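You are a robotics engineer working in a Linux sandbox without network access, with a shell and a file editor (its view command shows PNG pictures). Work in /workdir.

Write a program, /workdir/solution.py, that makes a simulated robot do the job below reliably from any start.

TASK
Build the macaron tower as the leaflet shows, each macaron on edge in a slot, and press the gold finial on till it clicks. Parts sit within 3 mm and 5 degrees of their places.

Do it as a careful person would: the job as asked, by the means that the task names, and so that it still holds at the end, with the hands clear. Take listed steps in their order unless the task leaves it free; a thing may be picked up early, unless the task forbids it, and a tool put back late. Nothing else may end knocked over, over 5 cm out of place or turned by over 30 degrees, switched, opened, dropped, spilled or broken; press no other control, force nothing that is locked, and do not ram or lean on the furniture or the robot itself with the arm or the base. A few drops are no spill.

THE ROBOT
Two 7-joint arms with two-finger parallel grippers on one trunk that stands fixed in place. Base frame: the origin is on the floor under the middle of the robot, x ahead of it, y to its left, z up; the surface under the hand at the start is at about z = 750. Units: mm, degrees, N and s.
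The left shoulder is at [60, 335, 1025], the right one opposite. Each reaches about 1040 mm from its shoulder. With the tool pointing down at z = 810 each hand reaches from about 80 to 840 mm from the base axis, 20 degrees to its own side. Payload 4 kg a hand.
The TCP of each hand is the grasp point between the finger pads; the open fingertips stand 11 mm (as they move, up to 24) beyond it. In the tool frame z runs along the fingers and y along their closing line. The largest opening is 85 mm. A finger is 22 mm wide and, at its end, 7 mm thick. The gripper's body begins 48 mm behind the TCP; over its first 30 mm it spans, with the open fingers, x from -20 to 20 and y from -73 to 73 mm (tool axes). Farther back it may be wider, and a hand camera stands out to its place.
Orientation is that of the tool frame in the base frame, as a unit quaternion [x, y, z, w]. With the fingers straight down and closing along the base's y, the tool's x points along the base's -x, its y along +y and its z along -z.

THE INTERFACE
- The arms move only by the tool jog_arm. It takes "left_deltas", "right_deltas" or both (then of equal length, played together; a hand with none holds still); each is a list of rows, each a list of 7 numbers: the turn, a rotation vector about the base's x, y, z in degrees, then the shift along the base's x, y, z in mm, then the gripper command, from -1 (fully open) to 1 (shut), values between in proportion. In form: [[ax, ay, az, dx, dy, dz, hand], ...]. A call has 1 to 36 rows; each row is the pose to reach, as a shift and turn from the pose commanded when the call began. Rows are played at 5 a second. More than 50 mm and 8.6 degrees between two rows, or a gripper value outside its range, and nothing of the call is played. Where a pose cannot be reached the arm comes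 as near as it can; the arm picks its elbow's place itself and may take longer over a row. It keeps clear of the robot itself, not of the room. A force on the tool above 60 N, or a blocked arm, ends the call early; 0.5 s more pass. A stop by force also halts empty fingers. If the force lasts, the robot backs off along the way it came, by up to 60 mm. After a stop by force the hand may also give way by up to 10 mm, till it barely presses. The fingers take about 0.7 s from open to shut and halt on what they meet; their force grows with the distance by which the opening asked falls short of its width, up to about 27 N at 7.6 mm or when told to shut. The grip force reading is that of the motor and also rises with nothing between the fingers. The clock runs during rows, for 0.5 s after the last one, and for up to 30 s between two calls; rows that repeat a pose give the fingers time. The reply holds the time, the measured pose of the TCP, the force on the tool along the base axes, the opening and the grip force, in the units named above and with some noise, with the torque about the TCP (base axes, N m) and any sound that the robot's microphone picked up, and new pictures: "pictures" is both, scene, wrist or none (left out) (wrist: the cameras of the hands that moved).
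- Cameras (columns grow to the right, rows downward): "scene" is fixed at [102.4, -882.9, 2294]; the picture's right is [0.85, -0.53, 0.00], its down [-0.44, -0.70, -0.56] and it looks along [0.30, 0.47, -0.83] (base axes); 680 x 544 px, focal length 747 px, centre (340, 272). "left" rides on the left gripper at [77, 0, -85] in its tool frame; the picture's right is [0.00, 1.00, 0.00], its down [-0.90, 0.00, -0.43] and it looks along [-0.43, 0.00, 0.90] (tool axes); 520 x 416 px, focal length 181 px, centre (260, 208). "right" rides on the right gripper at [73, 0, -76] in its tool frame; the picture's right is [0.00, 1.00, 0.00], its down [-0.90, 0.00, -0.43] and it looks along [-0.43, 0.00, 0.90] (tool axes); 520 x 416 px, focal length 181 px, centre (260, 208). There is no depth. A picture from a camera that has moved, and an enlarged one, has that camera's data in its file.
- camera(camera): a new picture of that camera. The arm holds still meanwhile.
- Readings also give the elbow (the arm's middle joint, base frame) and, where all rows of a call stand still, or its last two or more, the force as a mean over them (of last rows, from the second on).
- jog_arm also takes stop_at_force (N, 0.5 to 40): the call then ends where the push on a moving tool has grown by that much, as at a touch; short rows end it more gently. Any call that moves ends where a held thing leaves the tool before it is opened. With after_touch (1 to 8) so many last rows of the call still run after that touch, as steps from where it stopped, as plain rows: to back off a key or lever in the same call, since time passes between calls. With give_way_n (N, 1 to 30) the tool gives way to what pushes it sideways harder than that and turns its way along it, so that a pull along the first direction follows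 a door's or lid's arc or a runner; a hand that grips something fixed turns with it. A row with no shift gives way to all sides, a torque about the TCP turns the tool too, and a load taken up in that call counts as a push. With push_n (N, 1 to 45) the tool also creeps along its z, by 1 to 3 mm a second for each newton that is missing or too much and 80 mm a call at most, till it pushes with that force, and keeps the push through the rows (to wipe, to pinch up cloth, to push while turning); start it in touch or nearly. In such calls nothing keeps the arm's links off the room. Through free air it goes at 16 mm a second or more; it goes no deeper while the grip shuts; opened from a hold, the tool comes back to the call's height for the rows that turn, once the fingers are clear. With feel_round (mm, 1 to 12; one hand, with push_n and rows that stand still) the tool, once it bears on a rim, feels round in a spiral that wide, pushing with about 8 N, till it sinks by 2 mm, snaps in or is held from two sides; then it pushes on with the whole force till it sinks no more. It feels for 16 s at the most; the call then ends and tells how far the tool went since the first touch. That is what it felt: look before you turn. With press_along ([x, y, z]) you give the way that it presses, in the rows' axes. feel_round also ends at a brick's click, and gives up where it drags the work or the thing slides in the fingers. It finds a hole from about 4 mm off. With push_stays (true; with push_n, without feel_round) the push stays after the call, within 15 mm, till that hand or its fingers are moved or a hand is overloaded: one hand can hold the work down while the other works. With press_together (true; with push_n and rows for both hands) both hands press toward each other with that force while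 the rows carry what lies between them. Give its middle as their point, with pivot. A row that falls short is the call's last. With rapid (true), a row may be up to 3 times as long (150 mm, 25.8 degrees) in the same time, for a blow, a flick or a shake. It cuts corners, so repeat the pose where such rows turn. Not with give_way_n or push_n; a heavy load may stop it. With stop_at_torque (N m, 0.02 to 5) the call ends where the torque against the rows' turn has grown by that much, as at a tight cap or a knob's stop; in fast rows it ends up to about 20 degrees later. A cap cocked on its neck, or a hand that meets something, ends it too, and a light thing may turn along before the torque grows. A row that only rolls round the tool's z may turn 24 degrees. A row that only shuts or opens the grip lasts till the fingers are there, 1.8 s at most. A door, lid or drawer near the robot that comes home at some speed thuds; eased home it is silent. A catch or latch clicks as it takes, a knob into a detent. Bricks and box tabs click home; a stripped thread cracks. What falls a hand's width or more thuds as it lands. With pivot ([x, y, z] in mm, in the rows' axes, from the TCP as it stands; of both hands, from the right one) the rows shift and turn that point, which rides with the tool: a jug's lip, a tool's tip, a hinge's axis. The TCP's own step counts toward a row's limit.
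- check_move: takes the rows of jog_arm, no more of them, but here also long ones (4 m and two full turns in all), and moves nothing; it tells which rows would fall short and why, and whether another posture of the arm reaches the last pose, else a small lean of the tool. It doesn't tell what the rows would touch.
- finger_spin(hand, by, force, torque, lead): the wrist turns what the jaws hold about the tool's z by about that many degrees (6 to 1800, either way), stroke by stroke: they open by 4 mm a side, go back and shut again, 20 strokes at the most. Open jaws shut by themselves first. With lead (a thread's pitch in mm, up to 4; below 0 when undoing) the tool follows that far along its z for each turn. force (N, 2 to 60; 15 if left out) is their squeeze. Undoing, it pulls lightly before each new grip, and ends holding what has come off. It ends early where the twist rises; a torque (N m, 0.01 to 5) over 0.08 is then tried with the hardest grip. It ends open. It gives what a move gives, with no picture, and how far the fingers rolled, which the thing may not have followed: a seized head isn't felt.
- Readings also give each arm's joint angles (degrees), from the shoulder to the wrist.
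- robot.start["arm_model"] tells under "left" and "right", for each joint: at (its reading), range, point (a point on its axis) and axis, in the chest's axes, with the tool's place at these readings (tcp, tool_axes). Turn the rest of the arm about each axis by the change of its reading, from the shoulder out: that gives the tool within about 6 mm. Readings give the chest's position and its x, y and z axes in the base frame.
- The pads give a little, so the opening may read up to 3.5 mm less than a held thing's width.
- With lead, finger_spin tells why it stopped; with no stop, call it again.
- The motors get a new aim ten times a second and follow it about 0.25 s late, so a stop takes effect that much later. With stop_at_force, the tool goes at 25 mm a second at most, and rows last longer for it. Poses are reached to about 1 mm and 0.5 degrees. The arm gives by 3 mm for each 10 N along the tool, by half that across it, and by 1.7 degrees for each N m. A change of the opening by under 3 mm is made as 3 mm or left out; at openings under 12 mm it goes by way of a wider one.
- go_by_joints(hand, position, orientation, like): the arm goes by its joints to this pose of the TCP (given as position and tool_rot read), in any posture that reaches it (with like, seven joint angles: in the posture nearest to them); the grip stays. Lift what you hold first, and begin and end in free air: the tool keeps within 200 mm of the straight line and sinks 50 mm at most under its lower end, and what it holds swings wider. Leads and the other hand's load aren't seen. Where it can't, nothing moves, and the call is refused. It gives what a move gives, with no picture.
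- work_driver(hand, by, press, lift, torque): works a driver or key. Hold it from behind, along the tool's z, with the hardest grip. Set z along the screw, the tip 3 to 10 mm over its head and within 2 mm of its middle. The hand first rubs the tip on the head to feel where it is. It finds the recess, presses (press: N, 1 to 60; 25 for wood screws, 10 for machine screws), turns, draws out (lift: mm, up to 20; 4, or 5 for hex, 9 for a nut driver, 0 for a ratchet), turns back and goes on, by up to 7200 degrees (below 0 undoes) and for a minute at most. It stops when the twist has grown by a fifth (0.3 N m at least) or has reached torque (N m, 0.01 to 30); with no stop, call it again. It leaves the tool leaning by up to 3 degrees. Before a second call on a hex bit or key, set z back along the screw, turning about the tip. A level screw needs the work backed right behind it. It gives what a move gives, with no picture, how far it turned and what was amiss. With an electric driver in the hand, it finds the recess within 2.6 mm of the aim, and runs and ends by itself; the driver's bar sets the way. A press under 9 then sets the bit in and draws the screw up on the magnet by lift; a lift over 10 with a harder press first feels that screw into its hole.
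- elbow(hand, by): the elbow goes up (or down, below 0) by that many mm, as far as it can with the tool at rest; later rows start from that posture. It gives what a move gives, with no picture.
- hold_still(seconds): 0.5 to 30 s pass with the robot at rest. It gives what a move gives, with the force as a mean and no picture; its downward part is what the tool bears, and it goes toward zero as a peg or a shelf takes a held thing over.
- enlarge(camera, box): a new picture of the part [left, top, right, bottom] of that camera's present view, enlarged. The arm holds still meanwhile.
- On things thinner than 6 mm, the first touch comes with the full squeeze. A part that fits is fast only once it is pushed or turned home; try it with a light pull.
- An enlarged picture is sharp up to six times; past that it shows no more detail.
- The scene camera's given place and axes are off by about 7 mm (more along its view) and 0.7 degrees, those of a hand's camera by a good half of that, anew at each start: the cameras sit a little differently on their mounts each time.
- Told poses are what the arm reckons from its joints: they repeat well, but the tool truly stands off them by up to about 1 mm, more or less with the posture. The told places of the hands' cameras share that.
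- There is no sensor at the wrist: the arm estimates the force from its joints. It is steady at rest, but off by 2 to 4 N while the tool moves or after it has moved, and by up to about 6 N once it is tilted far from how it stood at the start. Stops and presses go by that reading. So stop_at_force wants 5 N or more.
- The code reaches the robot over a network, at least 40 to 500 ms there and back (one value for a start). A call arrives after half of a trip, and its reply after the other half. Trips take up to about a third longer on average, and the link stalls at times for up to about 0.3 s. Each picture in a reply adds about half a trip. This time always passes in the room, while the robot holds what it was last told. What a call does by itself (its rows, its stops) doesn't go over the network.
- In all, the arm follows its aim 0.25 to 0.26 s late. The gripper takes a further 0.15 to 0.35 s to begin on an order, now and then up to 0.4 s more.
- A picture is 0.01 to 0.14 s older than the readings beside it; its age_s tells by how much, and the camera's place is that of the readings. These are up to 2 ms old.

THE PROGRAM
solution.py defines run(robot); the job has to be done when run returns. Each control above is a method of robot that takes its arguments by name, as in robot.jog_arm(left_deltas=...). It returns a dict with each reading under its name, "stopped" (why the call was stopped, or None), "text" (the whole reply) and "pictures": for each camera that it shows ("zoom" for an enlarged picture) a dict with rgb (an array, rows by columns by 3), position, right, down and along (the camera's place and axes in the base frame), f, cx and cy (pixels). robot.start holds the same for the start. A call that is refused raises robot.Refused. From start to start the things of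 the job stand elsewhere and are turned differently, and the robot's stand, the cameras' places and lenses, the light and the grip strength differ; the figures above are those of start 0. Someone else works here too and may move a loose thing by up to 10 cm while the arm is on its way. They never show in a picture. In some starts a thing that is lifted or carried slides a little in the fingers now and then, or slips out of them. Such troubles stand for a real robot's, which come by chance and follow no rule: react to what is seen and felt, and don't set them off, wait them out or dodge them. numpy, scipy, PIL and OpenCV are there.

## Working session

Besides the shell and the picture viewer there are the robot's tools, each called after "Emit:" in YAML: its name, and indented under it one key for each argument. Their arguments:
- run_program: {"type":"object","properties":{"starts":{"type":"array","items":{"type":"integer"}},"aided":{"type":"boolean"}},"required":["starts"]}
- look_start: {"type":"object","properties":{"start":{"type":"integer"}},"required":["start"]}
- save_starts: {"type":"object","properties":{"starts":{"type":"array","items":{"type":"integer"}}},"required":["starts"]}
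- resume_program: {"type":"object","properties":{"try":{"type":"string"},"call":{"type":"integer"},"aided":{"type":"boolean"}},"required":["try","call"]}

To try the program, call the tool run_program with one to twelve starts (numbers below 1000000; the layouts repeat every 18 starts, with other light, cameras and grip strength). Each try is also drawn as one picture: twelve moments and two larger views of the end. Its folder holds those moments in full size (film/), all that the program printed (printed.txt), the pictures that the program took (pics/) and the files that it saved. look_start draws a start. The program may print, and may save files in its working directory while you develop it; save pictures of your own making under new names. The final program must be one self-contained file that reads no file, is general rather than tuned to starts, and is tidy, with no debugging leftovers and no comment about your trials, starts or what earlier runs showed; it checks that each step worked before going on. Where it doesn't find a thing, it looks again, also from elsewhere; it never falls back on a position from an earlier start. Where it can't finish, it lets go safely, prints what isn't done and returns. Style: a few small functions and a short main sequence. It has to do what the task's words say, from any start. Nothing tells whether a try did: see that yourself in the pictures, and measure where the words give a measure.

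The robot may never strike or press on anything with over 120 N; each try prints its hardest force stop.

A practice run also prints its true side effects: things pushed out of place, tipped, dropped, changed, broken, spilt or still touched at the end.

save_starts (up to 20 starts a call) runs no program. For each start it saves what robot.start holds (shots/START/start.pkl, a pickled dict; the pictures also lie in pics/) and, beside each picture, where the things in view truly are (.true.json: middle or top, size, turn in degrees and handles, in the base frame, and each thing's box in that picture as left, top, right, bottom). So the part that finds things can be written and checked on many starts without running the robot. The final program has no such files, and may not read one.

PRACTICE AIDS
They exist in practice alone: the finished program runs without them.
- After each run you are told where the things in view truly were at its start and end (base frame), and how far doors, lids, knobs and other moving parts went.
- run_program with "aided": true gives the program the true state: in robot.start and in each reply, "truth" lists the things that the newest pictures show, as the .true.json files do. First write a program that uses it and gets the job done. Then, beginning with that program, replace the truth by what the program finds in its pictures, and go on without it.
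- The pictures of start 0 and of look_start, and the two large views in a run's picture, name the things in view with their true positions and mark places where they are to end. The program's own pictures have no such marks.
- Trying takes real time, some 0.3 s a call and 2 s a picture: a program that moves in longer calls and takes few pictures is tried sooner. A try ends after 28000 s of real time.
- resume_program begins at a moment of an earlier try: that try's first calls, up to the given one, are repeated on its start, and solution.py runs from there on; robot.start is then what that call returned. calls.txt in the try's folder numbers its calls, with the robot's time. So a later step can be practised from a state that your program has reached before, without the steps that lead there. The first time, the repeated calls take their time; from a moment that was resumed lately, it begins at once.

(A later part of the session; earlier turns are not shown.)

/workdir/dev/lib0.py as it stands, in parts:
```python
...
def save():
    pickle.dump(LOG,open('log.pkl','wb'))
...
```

View /workdir/tmp/a.png

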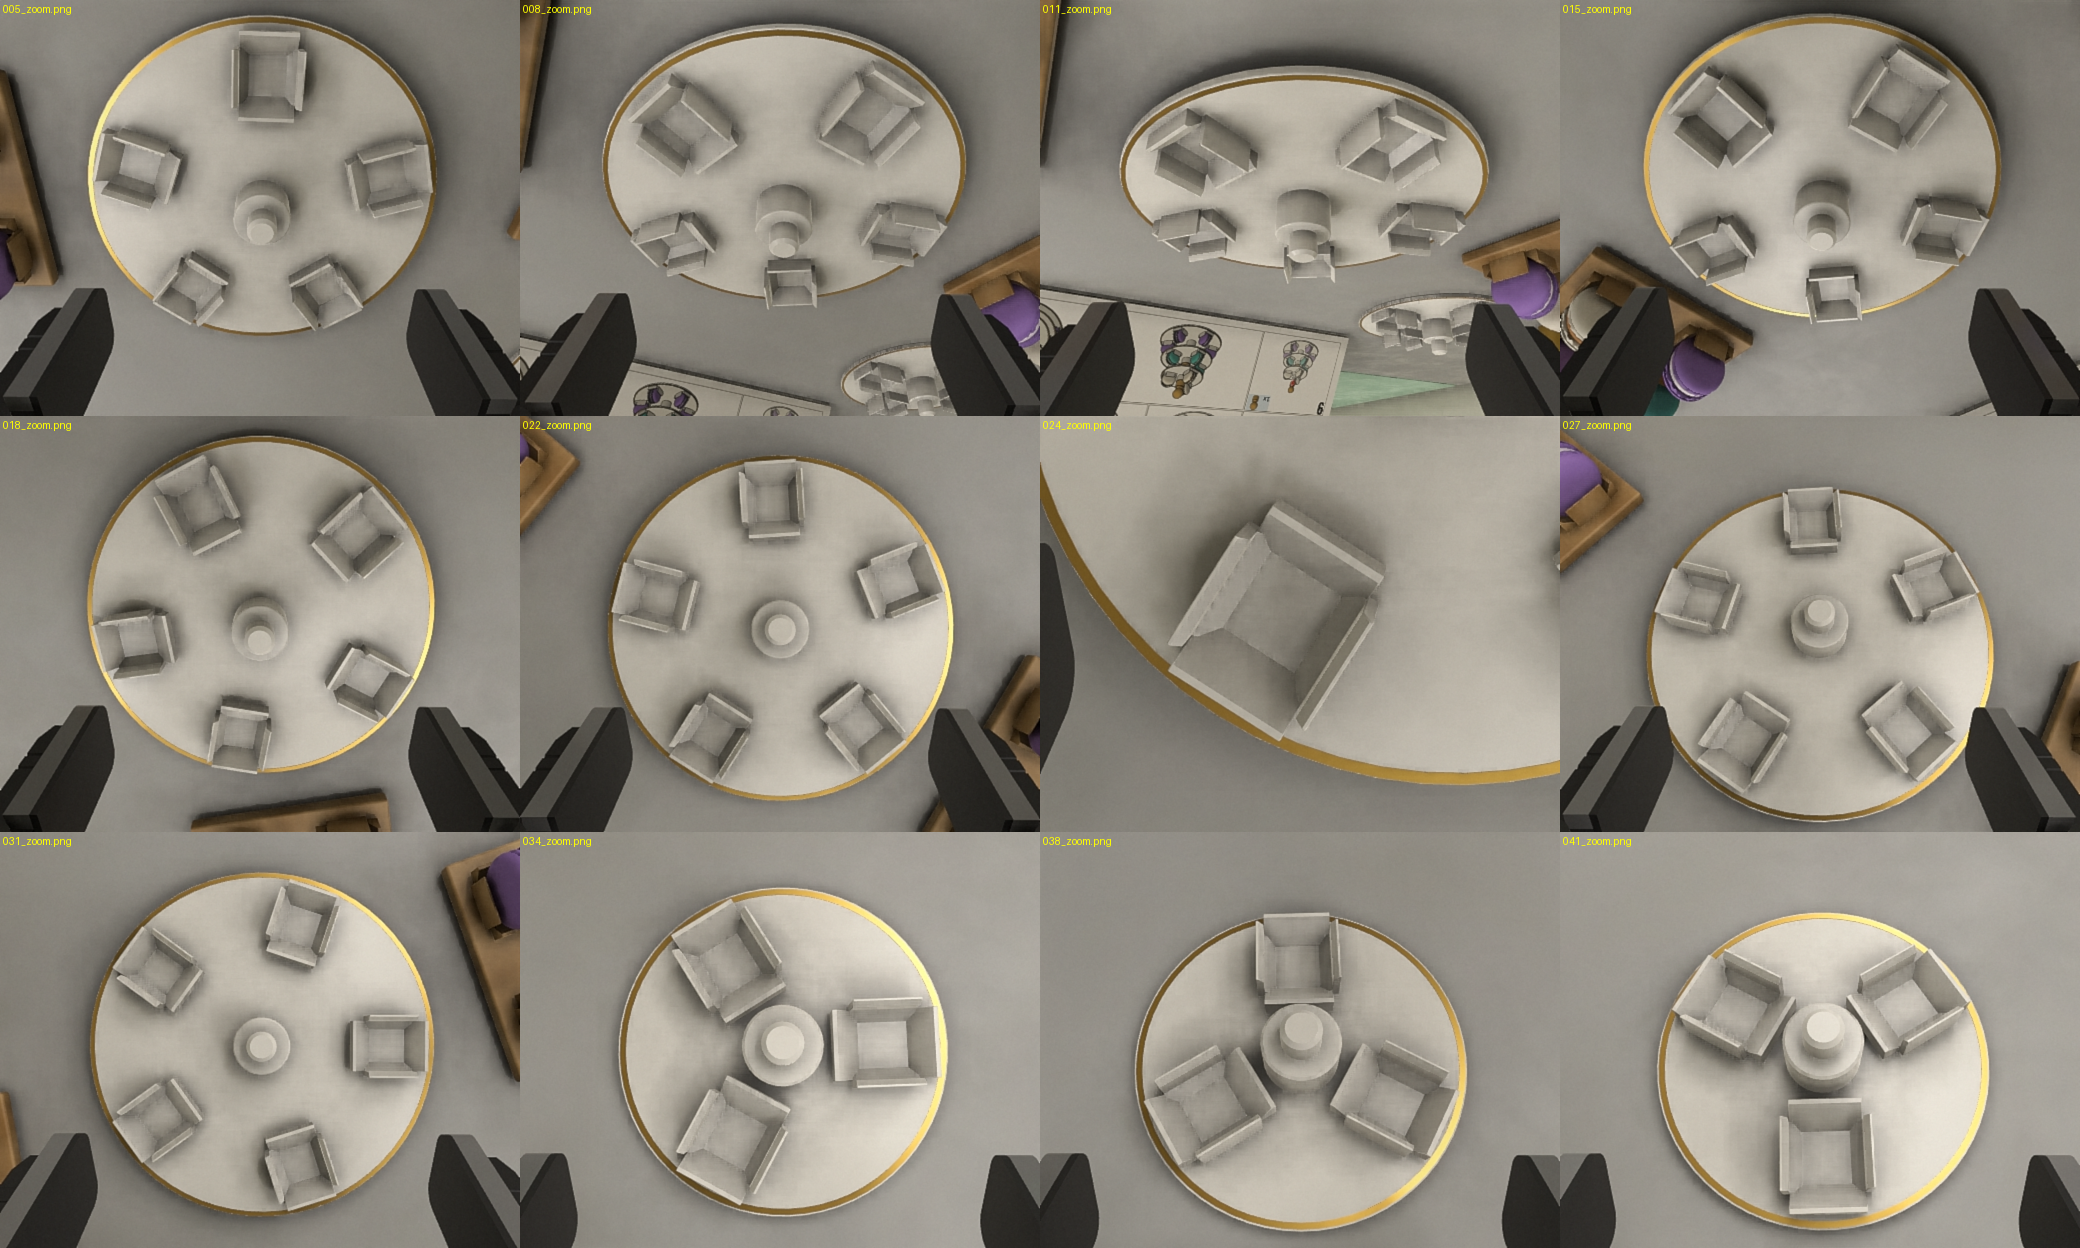

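View /workdir/tmp/b.png

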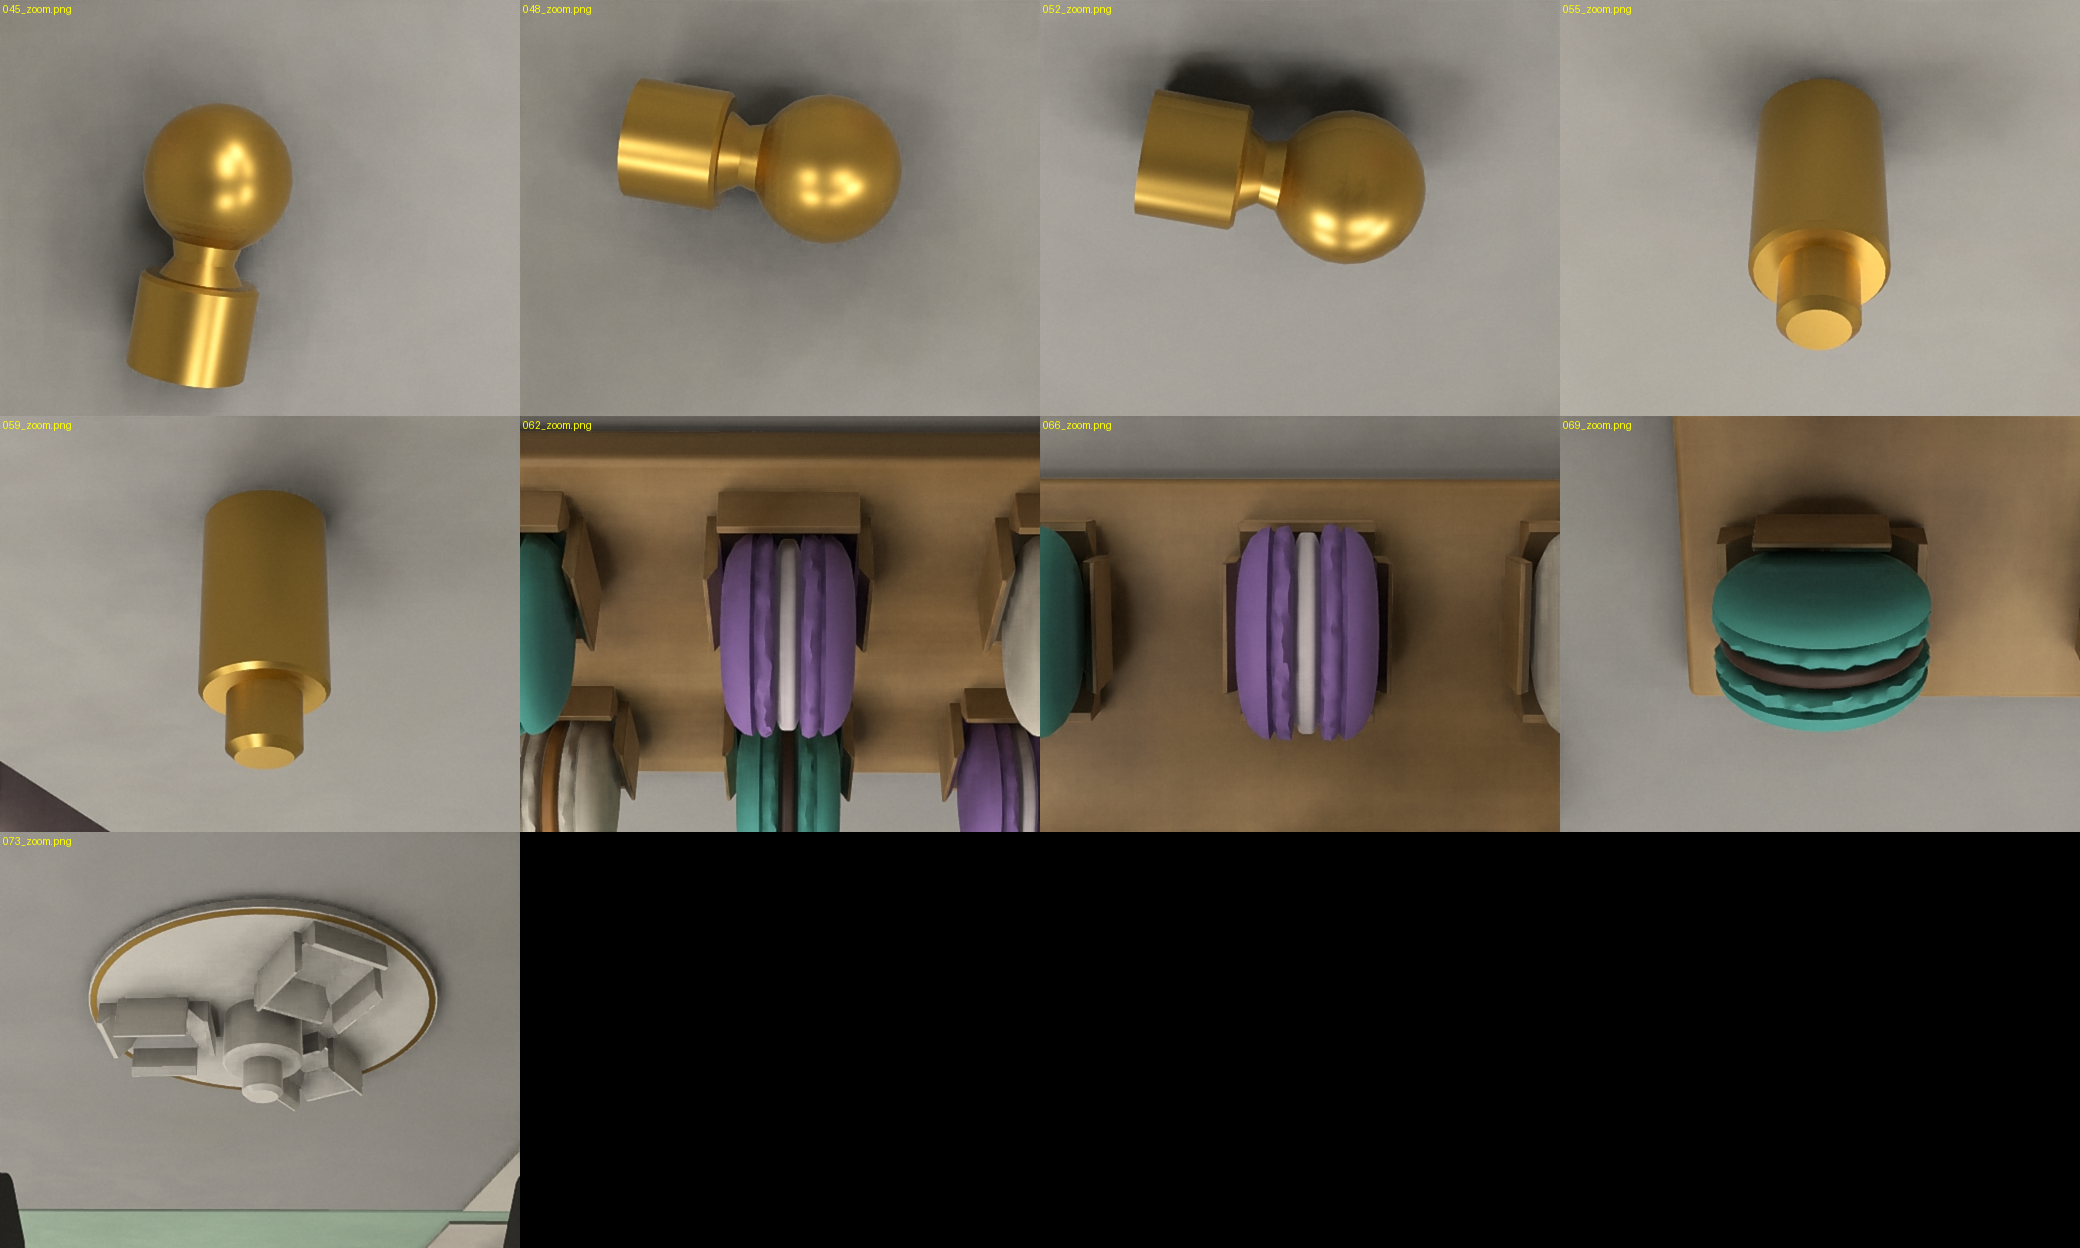

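View /workdir/tmp/c.png

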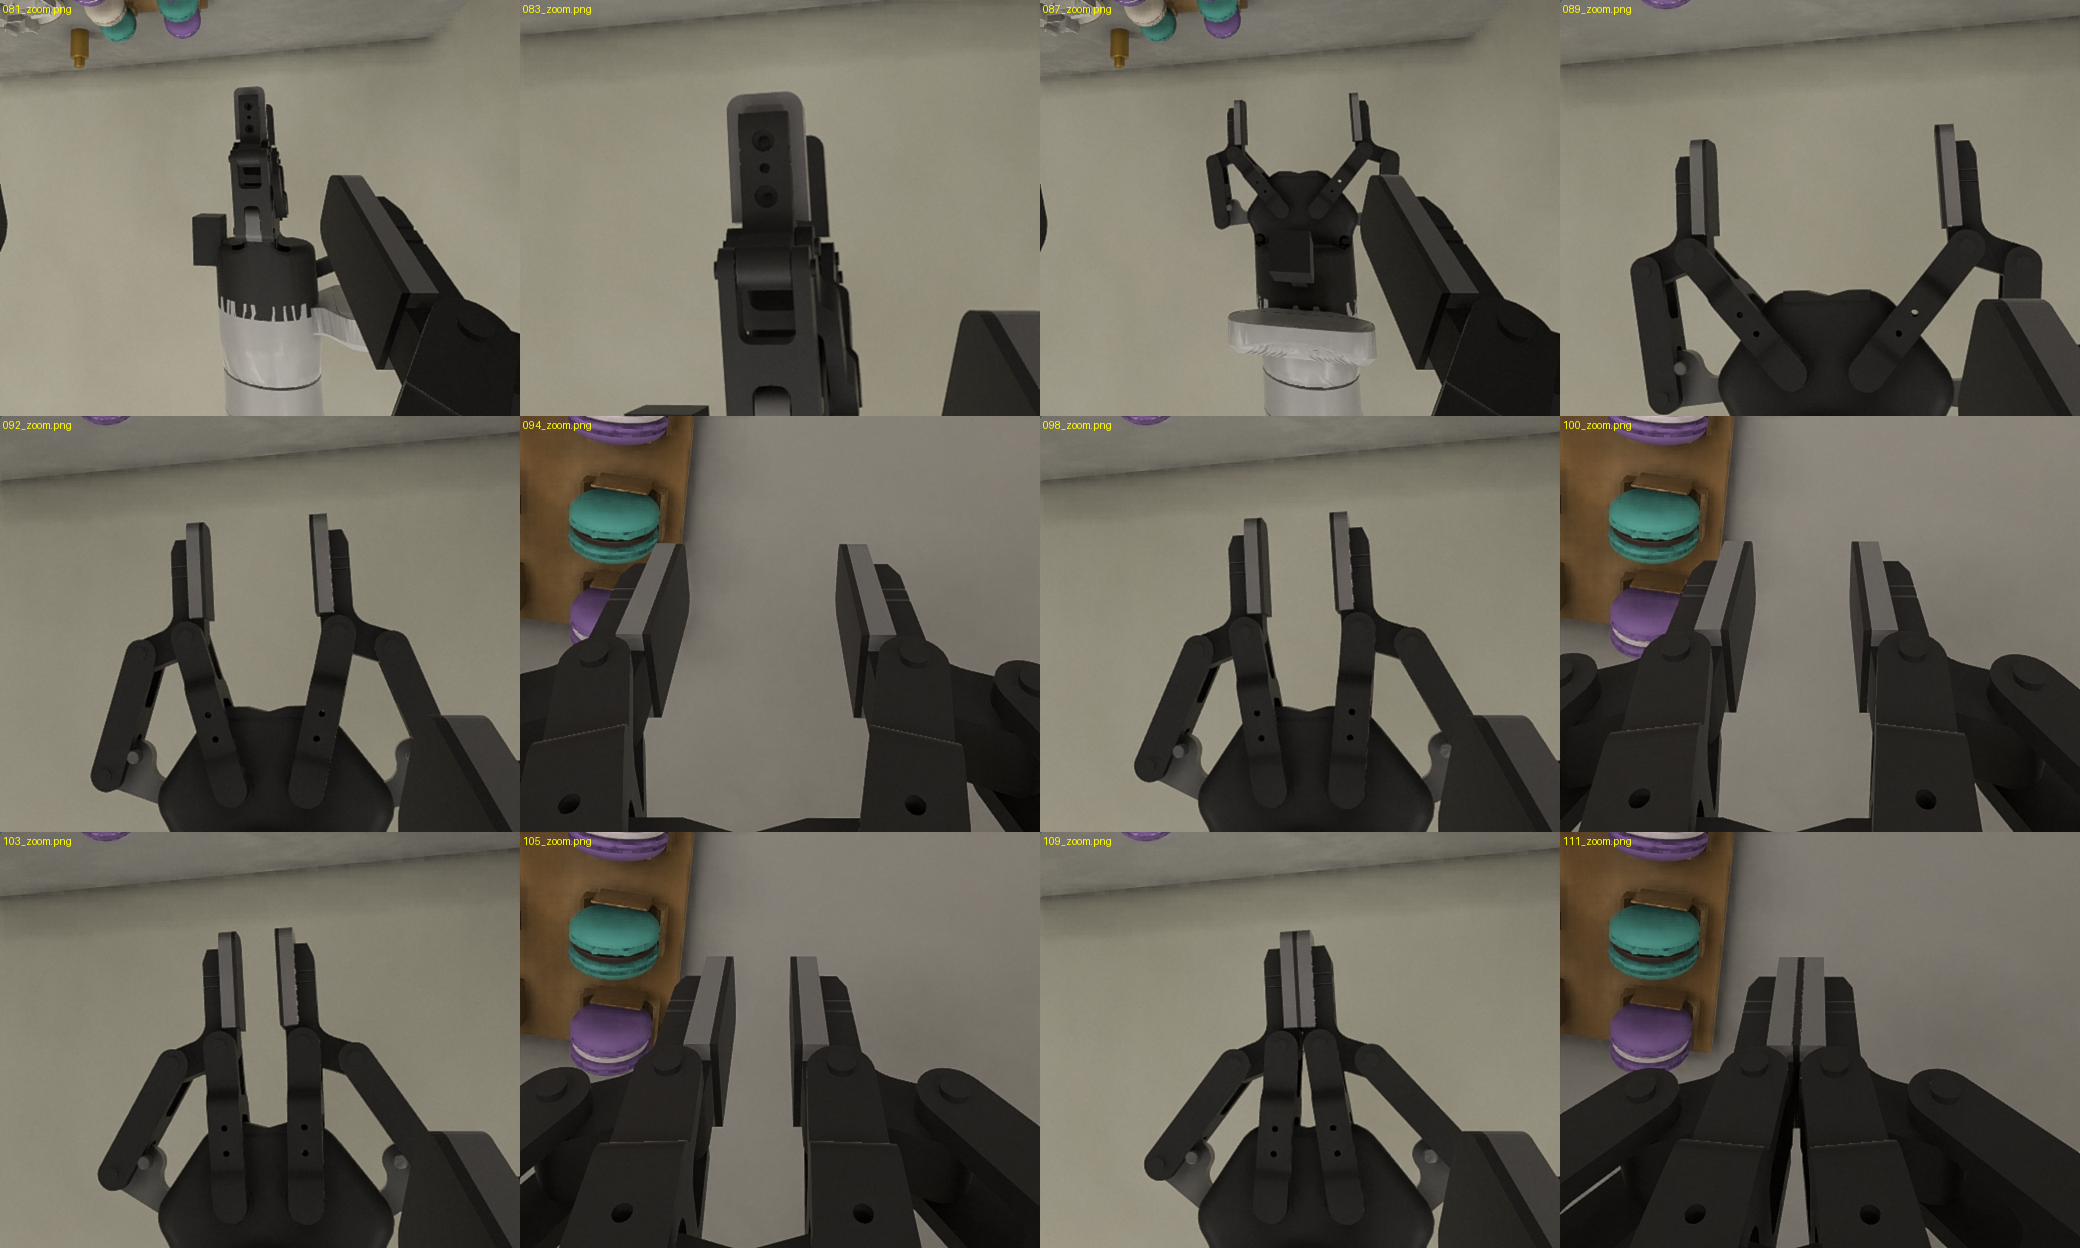

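```bash
cd /workdir; cat > dev/ba0.py <<'EOF'
import numpy as np, pickle, cv2
from scipy.spatial.transform import Rotation as Rot
from scipy.optimize import least_squares
from scipy.ndimage import map_coordinates, gaussian_filter
log=pickle.load(open('runs/005_start11/log.pkl','rb'))
D={d['name']:d for d in log}
def cam(name):
    d=D[name]; c=list(d['pictures'].values())[0]
    return c
def pose(c,e):
    M=np.stack([c['right'],c['down'],c['along']],1); u,_,vt=np.linalg.svd(M); M=u@vt
    return c['position']+M@e[3:], M@Rot.from_rotvec(np.radians(e[:3])).as_matrix()
def proj(c,e,P):
    o,M=pose(c,e); q=(P-o)@M
    return np.stack([c['cx']+c['f']*q[...,0]/q[...,2],c['cy']+c['f']*q[...,1]/q[...,2]],-1)
def sample(img,uv):
    return map_coordinates(img,[uv[...,1]-.5,uv[...,0]-.5],order=1,mode='nearest')
def gold(c):
    x=c['rgb'].astype(np.float32)/np.array([1.04,1.01,.95])
    return gaussian_filter((x[...,0]/2+x[...,1]/2-x[...,2])/(x.sum(-1)/3+20),.7)
a=np.linspace(0,2*np.pi,180,endpoint=False)
def ring(x,y,z,r): return np.stack([x+r*np.cos(a),y+r*np.sin(a),z+0*a],1)
if __name__=='__main__':
    names=[f'base{i}z' for i in range(8)]; sn=[f'small{i}z' for i in range(4)]
    # params: eye6, base xyz r, small xyz r
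    p=np.r_[np.zeros(6),696,36,764,95,867,-319,754,64]
    def model(p,n): return ring(*p[6:10]) if n in names else ring(*p[10:14])
    for L in (20,8,5,5):
        obs=[]
        for n in names+sn:
            c=cam(n); g=gold(c); uv=proj(c,p[:6],model(p,n))
            t=np.roll(uv,-1,0)-np.roll(uv,1,0); nn=np.stack([t[:,1],-t[:,0]],1); nn/=np.linalg.norm(nn,axis=1)[:,None]
            s=np.arange(-L-3,L+3.1,.5); prof=sample(g,uv[:,None]+s[None,:,None]*nn[:,None])
            pk=prof.max(1); w=np.clip(prof-pk[:,None]*.5,0,None); d=(w*s).sum(1)/w.sum(1)
            ok=(pk>.35)&((w>0).sum(1)<20)
            obs.append((n,c,ok,uv+d[:,None]*nn,nn))
        def res(p):
            return np.concatenate([((proj(c,p[:6],model(p,n))-q)*nn).sum(1)[ok] for n,c,ok,q,nn in obs])
        r=least_squares(res,p,loss='cauchy',f_scale=.7); p=r.x
        print(L,np.round(p,2),np.median(abs(r.fun)))
    for n,c,ok,q,nn in obs:
        f=lambda d:((proj(c,p[:6],model(p,n)+d)-q)*nn).sum(1)[ok]
        r=least_squares(f,np.zeros(3),loss='cauchy',f_scale=.7)
        print(n,ok.sum(),np.round(r.x,2),np.median(abs(r.fun)).round(2))
    np.save('tmp/eye11.npy',p)
EOF
python3 dev/ba0.py
```

```text
20 [-1.1000e-01 -3.2000e-01 -3.6000e-01  1.7000e-01 -2.4900e+00  1.3700e+00
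  6.9517e+02  3.6690e+01  7.6473e+02  9.5330e+01  8.6606e+02 -3.1886e+02
  7.5427e+02  6.4300e+01] 0.16303671684576326
8 [-1.1000e-01 -3.2000e-01 -3.1000e-01  1.5000e-01 -2.5200e+00  1.0500e+00
  6.9517e+02  3.6700e+01  7.6470e+02  9.5480e+01  8.6606e+02 -3.1883e+02
  7.5426e+02  6.4420e+01] 0.16334963973493577
5 [-1.1000e-01 -3.2000e-01 -3.0000e-01  1.6000e-01 -2.5200e+00  1.0500e+00
  6.9517e+02  3.6700e+01  7.6471e+02  9.5480e+01  8.6606e+02 -3.1883e+02
  7.5426e+02  6.4430e+01] 0.16101456084747784
5 [-1.1000e-01 -3.2000e-01 -3.0000e-01  1.6000e-01 -2.5200e+00  1.0500e+00
  6.9517e+02  3.6700e+01  7.6471e+02  9.5480e+01  8.6606e+02 -3.1883e+02
  7.5426e+02  6.4430e+01] 0.16119167110809102
base0z 135 [ 0.09  0.19 -0.19] 0.09
base1z 101 [ 0.03  0.16 -0.12] 0.07
base2z 100 [ 0.21 -0.1  -0.12] 0.08
base3z 124 [ 0.03  0.12 -0.1 ] 0.09
base4z 149 [0.06 0.   0.1 ] 0.07
base5z 164 [-0.21 -0.19  0.17] 0.09
base6z 141 [-0.05 -0.06 -0.16] 0.07
base7z 179 [ 0.05 -0.07  0.09] 0.07
small0z 148 [0.01 0.05 0.16] 0.06
small1z 165 [-0.01  0.09 -0.14] 0.06
small2z 144 [ 0.02 -0.07  0.19] 0.05
small3z 114 [ 0.39 -0.1  -0.38] 0.12
```

```bash
cd /workdir; cat > dev/geo1.py <<'EOF'
import sys; sys.path.insert(0,'dev')
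from ba0 import *
p=np.load('tmp/eye11.npy'); e=p[:6]
def plane(c,o,u,v,ur,vr,res):
    U,V=np.meshgrid(np.arange(ur[0],ur[1],res)+res/2,np.arange(vr[1],vr[0],-res)-res/2)
    P=np.array(o)+U[...,None]*np.array(u)+V[...,None]*np.array(v)
    uv=proj(c,e,P).astype(np.float32)-.5
    im=cv2.remap(c['rgb'],uv[...,0],uv[...,1],cv2.INTER_CUBIC)
    im=np.ascontiguousarray(im)
    for x in range(int(np.ceil(ur[0]/5))*5,int(ur[1]),5):
        X=int((x-ur[0])/res); cv2.line(im,(X,0),(X,10),(255,0,0),1)
        if x%10==0: cv2.putText(im,str(x),(X-8,24),0,.4,(255,0,0))
        for y in range(int(np.ceil(vr[0]/5))*5,int(vr[1]),5):
            cv2.circle(im,(X,int((vr[1]-y)/res)),1,(255,0,0),-1)
    for y in range(int(np.ceil(vr[0]/5))*5,int(vr[1]),5):
        Y=int((vr[1]-y)/res); cv2.line(im,(0,Y),(10,Y),(255,0,0),1); cv2.putText(im,str(y),(12,Y+4),0,.4,(255,0,0))
    return im
def savegrid(ims,cols,fn):
    h=max(i.shape[0] for i in ims); w=max(i.shape[1] for i in ims)
    W=np.zeros((h*((len(ims)+cols-1)//cols),w*cols,3),np.uint8)
    for k,i in enumerate(ims): W[h*(k//cols):h*(k//cols)+i.shape[0],w*(k%cols):w*(k%cols)+i.shape[1]]=i
    cv2.imwrite(fn,W[...,::-1])
if __name__=='__main__':
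    S=p[10:13].copy(); S[2]=754
    ims=[]
    t=np.radians(92); u=np.array([np.cos(t),np.sin(t),0]); v=np.array([-u[1],u[0],0])
    for n in ('small0z','small1z','small2z'):
        ims.append(plane(cam(n),S+[0,0,16],u,v,(-65,65),(-65,65),.2))
    for n in ('small0z','small1z','small2z'):
        ims.append(plane(cam(n),S+[0,0,33],u,v,(-32,32),(-32,32),.1))
    savegrid(ims,3,'tmp/a.png')
EOF
python3 dev/geo1.py
```

```text
(no output)
```

View /workdir/tmp/a.png

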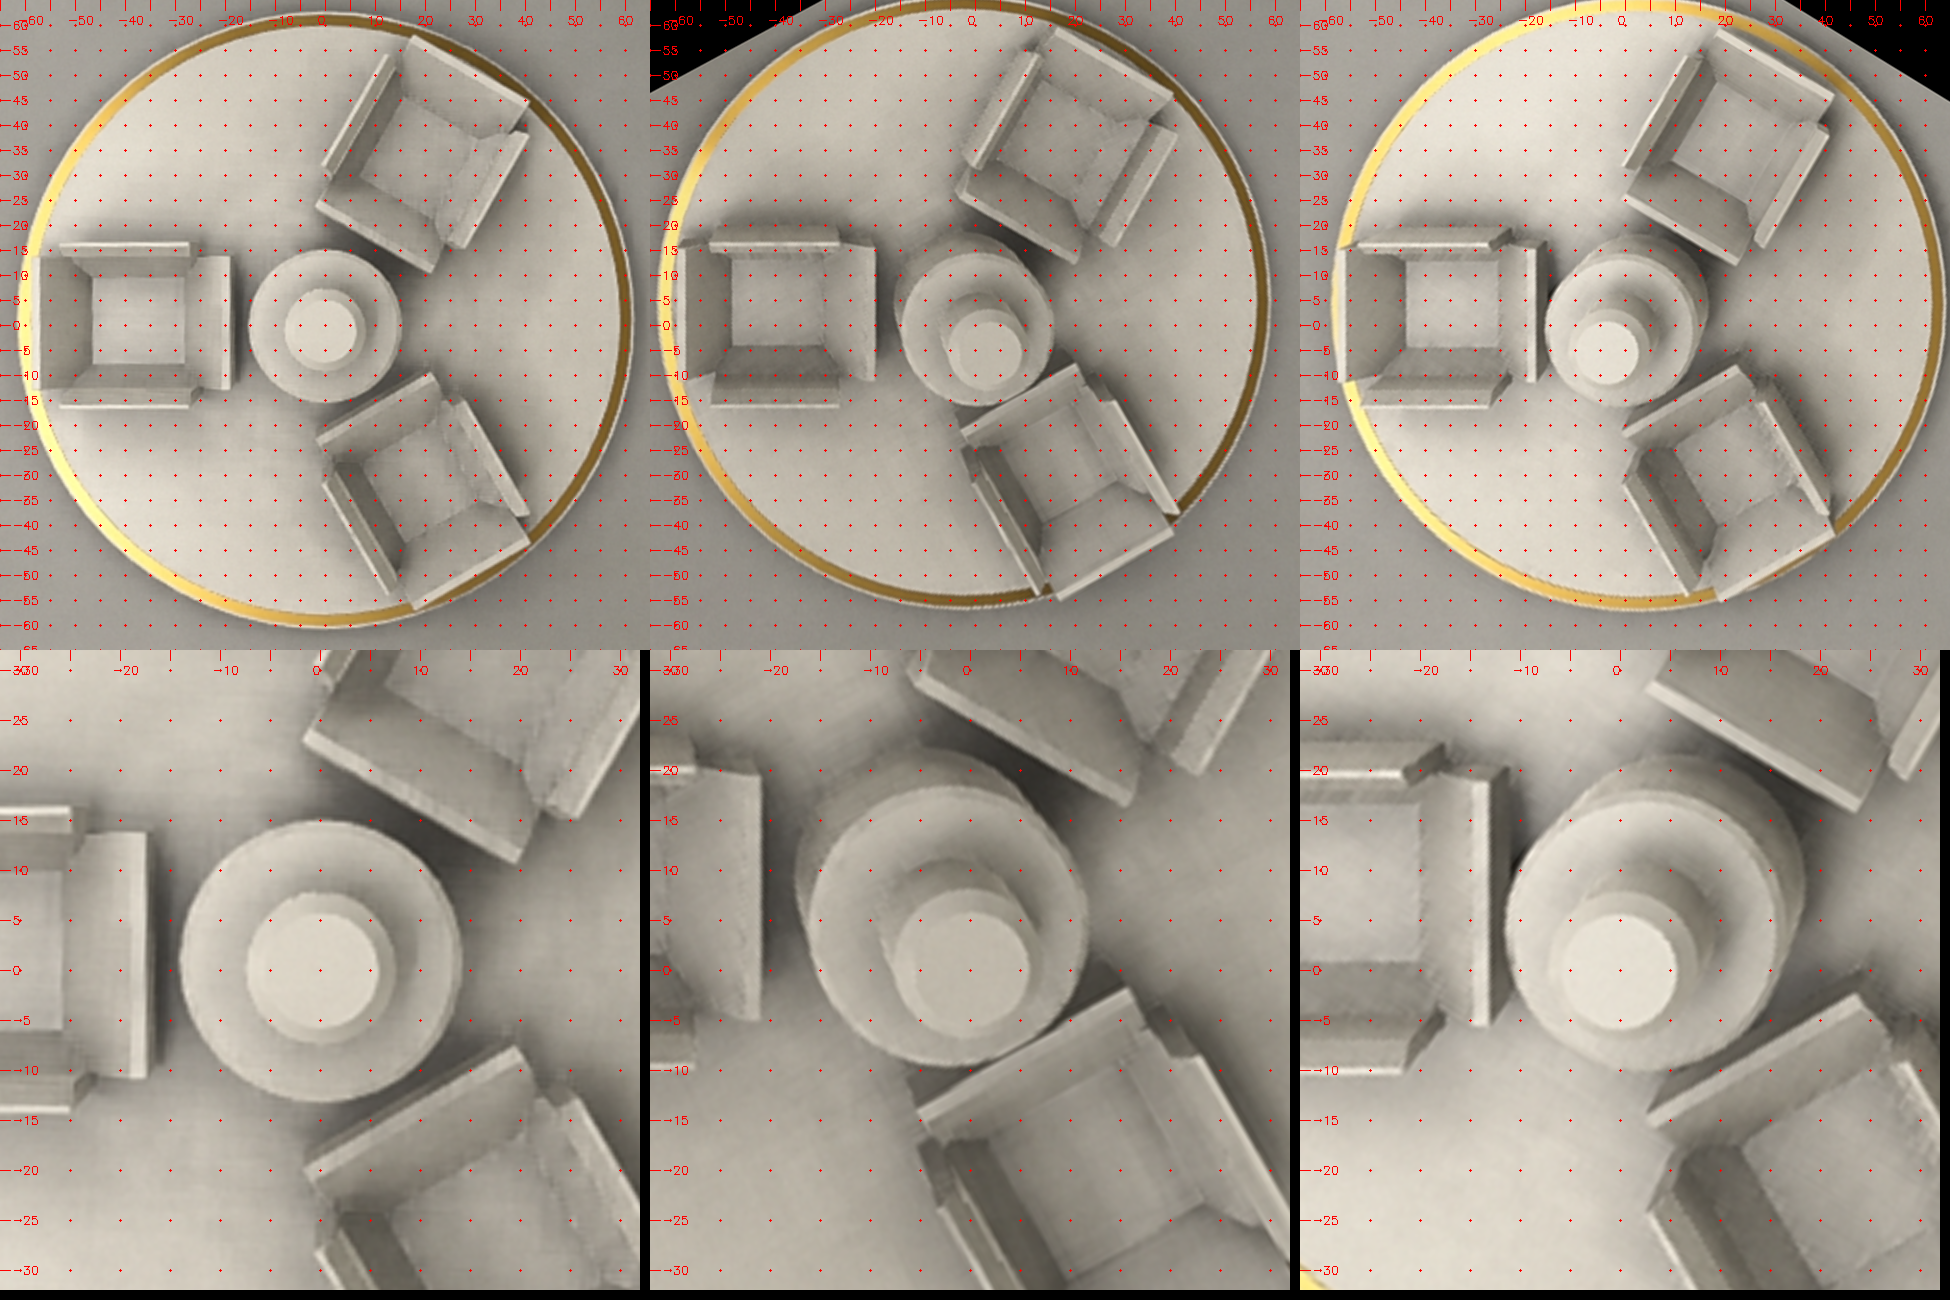

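```bash
cd /workdir; cat > dev/geo2.py <<'EOF'
import sys; sys.path.insert(0,'dev')
from geo1 import *
ims=[]
B=p[6:9].copy(); B[2]=764.4
t=np.radians(-2); u=np.array([np.cos(t),np.sin(t),0]); v=np.array([-u[1],u[0],0])
ims.append(plane(cam('slot5z'),B+[0,0,16],u,v,(-100,-40),(-30,30),.1))
ims.append(plane(cam('slot5z'),B+[0,0,11.5],u,v,(-100,-40),(-30,30),.1))
ims.append(plane(cam('base1z'),B+[0,0,11.5],u,v,(-100,-40),(-30,30),.1))
ims.append(plane(cam('mac1z'),[652.2,-179.7,780],[1,0,0],[0,1,0],(-30,30),(-30,30),.1))
ims.append(plane(cam('fin1z'),[548,-325,765],[1,0,0],[0,1,0],(-40,40),(-40,40),.125))
ims.append(plane(cam('fin0z'),[548,-325,765],[1,0,0],[0,1,0],(-40,40),(-40,40),.125))
savegrid(ims,3,'tmp/a.png')
EOF
python3 dev/geo2.py
cat > solution.py <<'EOF'
def run(robot):
    robot.enlarge(camera='scene',box=[175,35,355,180])
    robot.enlarge(camera='scene',box=[265,100,365,180])
    robot.enlarge(camera='scene',box=[100,10,380,234])
EOF
```

```text
(no output)
```

View /workdir/tmp/a.png

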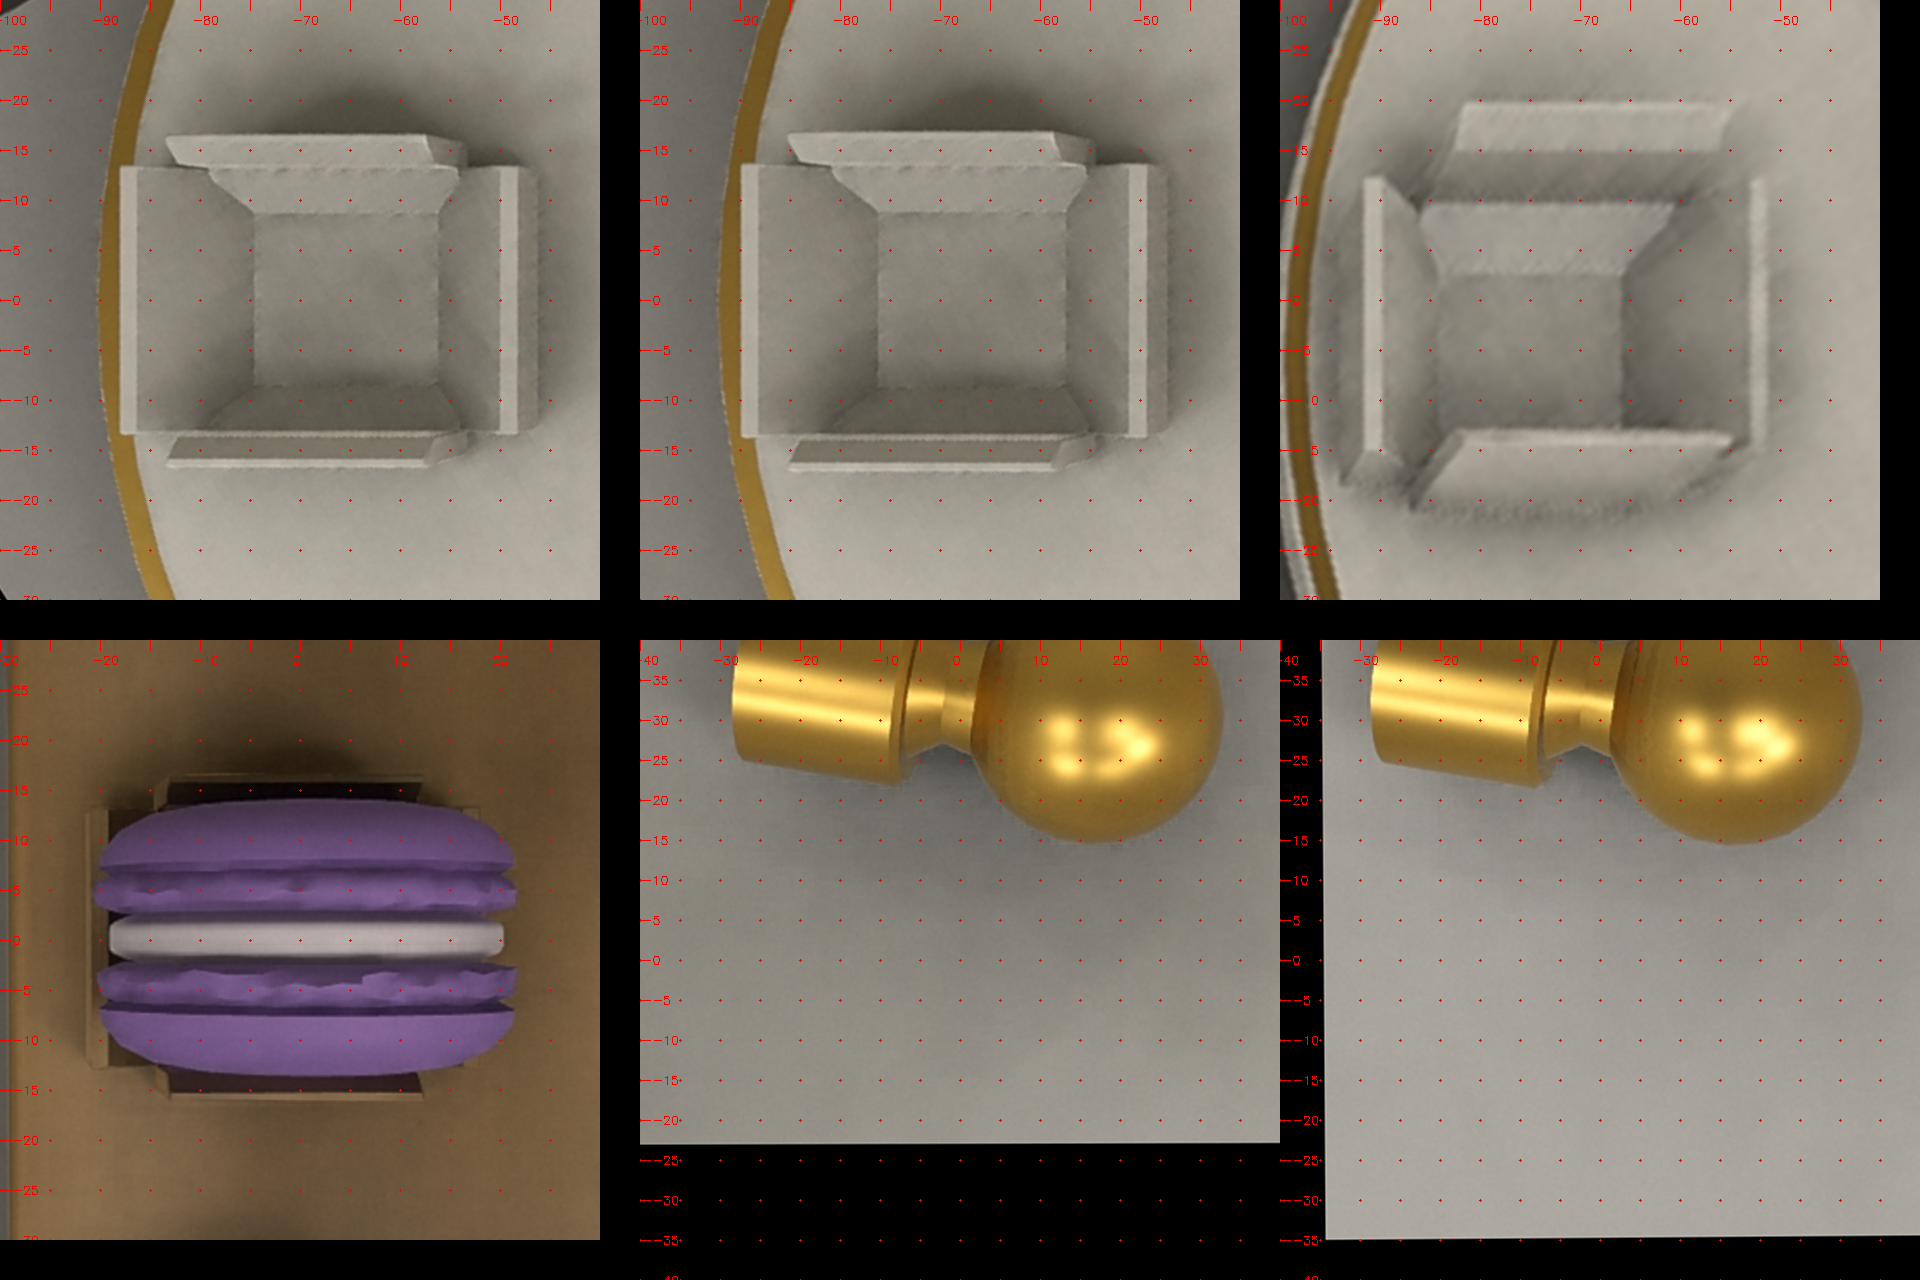

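```bash
cd /workdir; cat > dev/lib1.py <<'EOF'
import numpy as np, pickle, os, time
from scipy.spatial.transform import Rotation as Rot
DOWN=np.diag([-1.,1,-1])
def ori(yaw=0,lean=0,roll=0):
    # lean>0: camera on top
    return Rot.from_euler('ZXY',[yaw,roll,lean],degrees=True).as_matrix()@DOWN
class Arm:
    def __init__(s,robot,side):
        s.robot=robot; s.side=side; s.r=robot.start; s.g=1-2*min(85,s.r[side+'_finger_gap'])/85; s.sg=1 if side=='left' else -1
    @property
    def p(s): return np.array(s.r[s.side+'_position'])
    @property
    def R(s): return Rot.from_quat(s.r[s.side+'_tool_rot']).as_matrix()
    def ang(s,R):
        y,r,l=Rot.from_matrix(R@DOWN).as_euler('ZXY',degrees=True)
        return np.array([s.sg*((s.sg*y+30)%360-30),l,r])
    def rows(s,p=None,R=None,g=None,step=40,astep=8,hold=1):
        p=s.p if p is None else np.array(p,float); R=s.R if R is None else R
        g=s.g if g is None else g
        a0=s.ang(s.R); da=s.ang(R)-a0; d=p-s.p
        n=int(max(1,np.ceil(np.linalg.norm(d)/step),np.ceil(np.linalg.norm(da)/astep)))
        return [[*np.degrees(Rot.from_matrix(ori(*(a0+da*min(1,k/n)))@s.R.T).as_rotvec()),*(d*min(1,k/n)),g] for k in range(1,n+1+hold)]
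    def move(s,p=None,R=None,g=None,step=40,astep=8,hold=1,**kw):
        rows=s.rows(p,R,g,step,astep,hold)
        if len(rows)>22+hold:
            p=s.p if p is None else np.array(p,float); R=s.R if R is None else R
            s.move((p+s.p)/2,ori(*(s.ang(R)+s.ang(s.R))/2),g,step,astep,0)
            return s.move(p,R,g,step,astep,hold,**kw)
        if g is not None: s.g=g
        t=time.time()
        s.r=s.robot.jog_arm(**{s.side+'_deltas':[[float(x) for x in r] for r in rows]},**kw)
        s.show(p)
        return s.r
    def show(s,p=None):
        extra={k:v for k,v in s.r.items() if not k.startswith(('left','right','chest')) and k not in('t','text','truth','pictures','stopped')}
        print(s.side,'->',None if p is None else np.round(p,1),'at',s.p,np.round(s.ang(s.R),1),'t',s.r['t'],'F',s.r[s.side+'_wrist_force'],'gap',s.r[s.side+'_finger_gap'],s.r[s.side+'_grip_force'],'q',np.round(s.r[s.side+'_joint angles']).astype(int),s.r['stopped'],extra or '')
    def gap(s,mm,n=3):
        return s.move(g=1-2*mm/85.,hold=n)
LOG=[]
def keep(name,r,arm=None):
    d={k:v for k,v in r.items()}
    d['name']=name
    if arm: d['p']=arm.p; d['R']=arm.R; d['side']=arm.side; d['gap']=arm.r[arm.side+'_finger_gap']
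    LOG.append(d)
def save():
    pickle.dump(LOG,open('log.pkl','wb'))
def project(c,P):
    d=np.asarray(P,float)-c['position']; z=d@c['along']
    return np.stack([c['cx']+c['f']*(d@c['right'])/z,c['cy']+c['f']*(d@c['down'])/z],-1)
def zoom(robot,cam,c,P,k):
    u,v=project(c,P); H,W=c['rgb'].shape[:2]
    w,h=W/k/2,H/k/2
    u=min(max(u,w),W-w); v=min(max(v,h),H-h)
    return robot.enlarge(camera=cam,box=[int(round(x)) for x in (u-w,v-h,u+w,v+h)])
def shot(robot,A,name,P,size):
    r=robot.camera(camera=A.side); c=r['pictures'][A.side]; keep(name,r,A)
    d=(np.array(P)-c['position'])@c['along']
    k=min(6,max(1.05,416/(c['f']*size/d)))
    z=zoom(robot,A.side,c,P,k); keep(name+'z',z,A)
    return r.get('truth')
def sshot(robot,name,P,k=6):
    z=zoom(robot,'scene',robot.start['pictures']['scene'],P,k); keep(name,z)
    return z.get('truth')
def tr(truth,name,P):
    t=min([t for t in truth if name in t['name']],key=lambda t:np.linalg.norm(np.array(t['centre'])-P))
    print('   TRUE',t['name'],t['centre'],t['yaw'],t['tilt'],t['foot_top_z'], [k for k in t if k not in('name','centre','yaw','tilt','size','foot_top_z','box')])
    return t
np.set_printoptions(suppress=True)
EOF
cat dev/lib1.py > solution.py; cat >> solution.py <<'EOF'
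def run(robot):
    L=Arm(robot,'left'); R=Arm(robot,'right')
    U=np.array([0,0,1.])
    L.move([400,480,1050],ori(90))
    R.move([780,-60,960],ori(-5,-35))
    shot(robot,R,'leaf',[1010,-90,800],130)
    shot(robot,R,'leaf',[1050,30,880],330)
    R.move([600,-180,900],ori(-180),g=1-2*42/85)
    B=np.array([695.2,36.7,0])
    def slot(a,z): return B+[70*np.cos(np.radians(a)),70*np.sin(np.radians(a)),z]
    for M,a,gap in (([652.3,-179.8,780],178,24.5),([726.3,-121.8,780],-110,0)):
        M=np.array(M)
        R.move(M+75*U,ori(-180,10),g=1-2*42/85)
        for i in range(3): R.r=robot.hold_still(seconds=.5); R.show()
        shot(robot,R,'hover',M,100)
        R.move(M+21*U,ori(-180,10),step=10,stop_at_force=8)
        sshot(robot,'s',M)
        R.gap(gap)
        tr(shot(robot,R,'grip',M,100),'purple',M)
        R.move(M+90*U,step=20)
        tr(shot(robot,R,'lift',M+70*U,100),'purple',M)
        S=slot(a,784); O=ori(a,10)
        R.move(S+70*U,O)
        R.move(S+45*U,O,hold=2)
        tr(shot(robot,R,'over',S,100),'purple',S)
        for dz in (30,25,22,20,18):
            R.move(S+dz*U,O,step=3,stop_at_force=6)
            tr(sshot(robot,'s',S),'purple',S)
            if R.r['stopped']: break
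        R.gap(40)
        R.move(S+90*U,O,step=20)
        tr(shot(robot,R,'done',S,100),'purple',S)
    C=np.array([665.4,-436.8,776])
    R.move(C+130*U,ori(-180,10),g=1-2*50/85)
    R.move(C+60*U,ori(-180,10))
    shot(robot,R,'hover',C,100)
    R.move(C+20*U,ori(-180,10),step=10,stop_at_force=8)
    R.gap(0)
    R.move(C+130*U,step=20)
    tr(shot(robot,R,'lift',C+110*U,100),'column',C)
    R.move([520,-100,1000],ori(-180,10))
    L.move([520,200,1000],ori(90,20))
    L.move([520,120,960],ori(90,80))
    R.move([520,-100,1000],ori(-90,50))
    shot(robot,L,'under',R.p+R.R[:,2]*30,80)
    L.move([450,400,1050],ori(90,0))
    O=ori(-150,15)
    R.move(B+[0,0,900],O)
    R.move(B+[0,0,860],O,hold=2)
    tr(shot(robot,R,'over',B+[0,0,810],100),'column',B+[0,0,810])
    for z in (846,843,840,837,834,831,828):
        R.move(B+[0,0,z],O,step=3,stop_at_force=6)
        tr(sshot(robot,'s',B+[0,0,810]),'column',B+[0,0,810])
        if R.r['stopped']: break
    R.gap(45)
    R.move(B+[0,0,900],O)
    tr(shot(robot,R,'done',B+[0,0,810],100),'column',B+[0,0,810])
    save()
EOF
```

```text
(no output)
```

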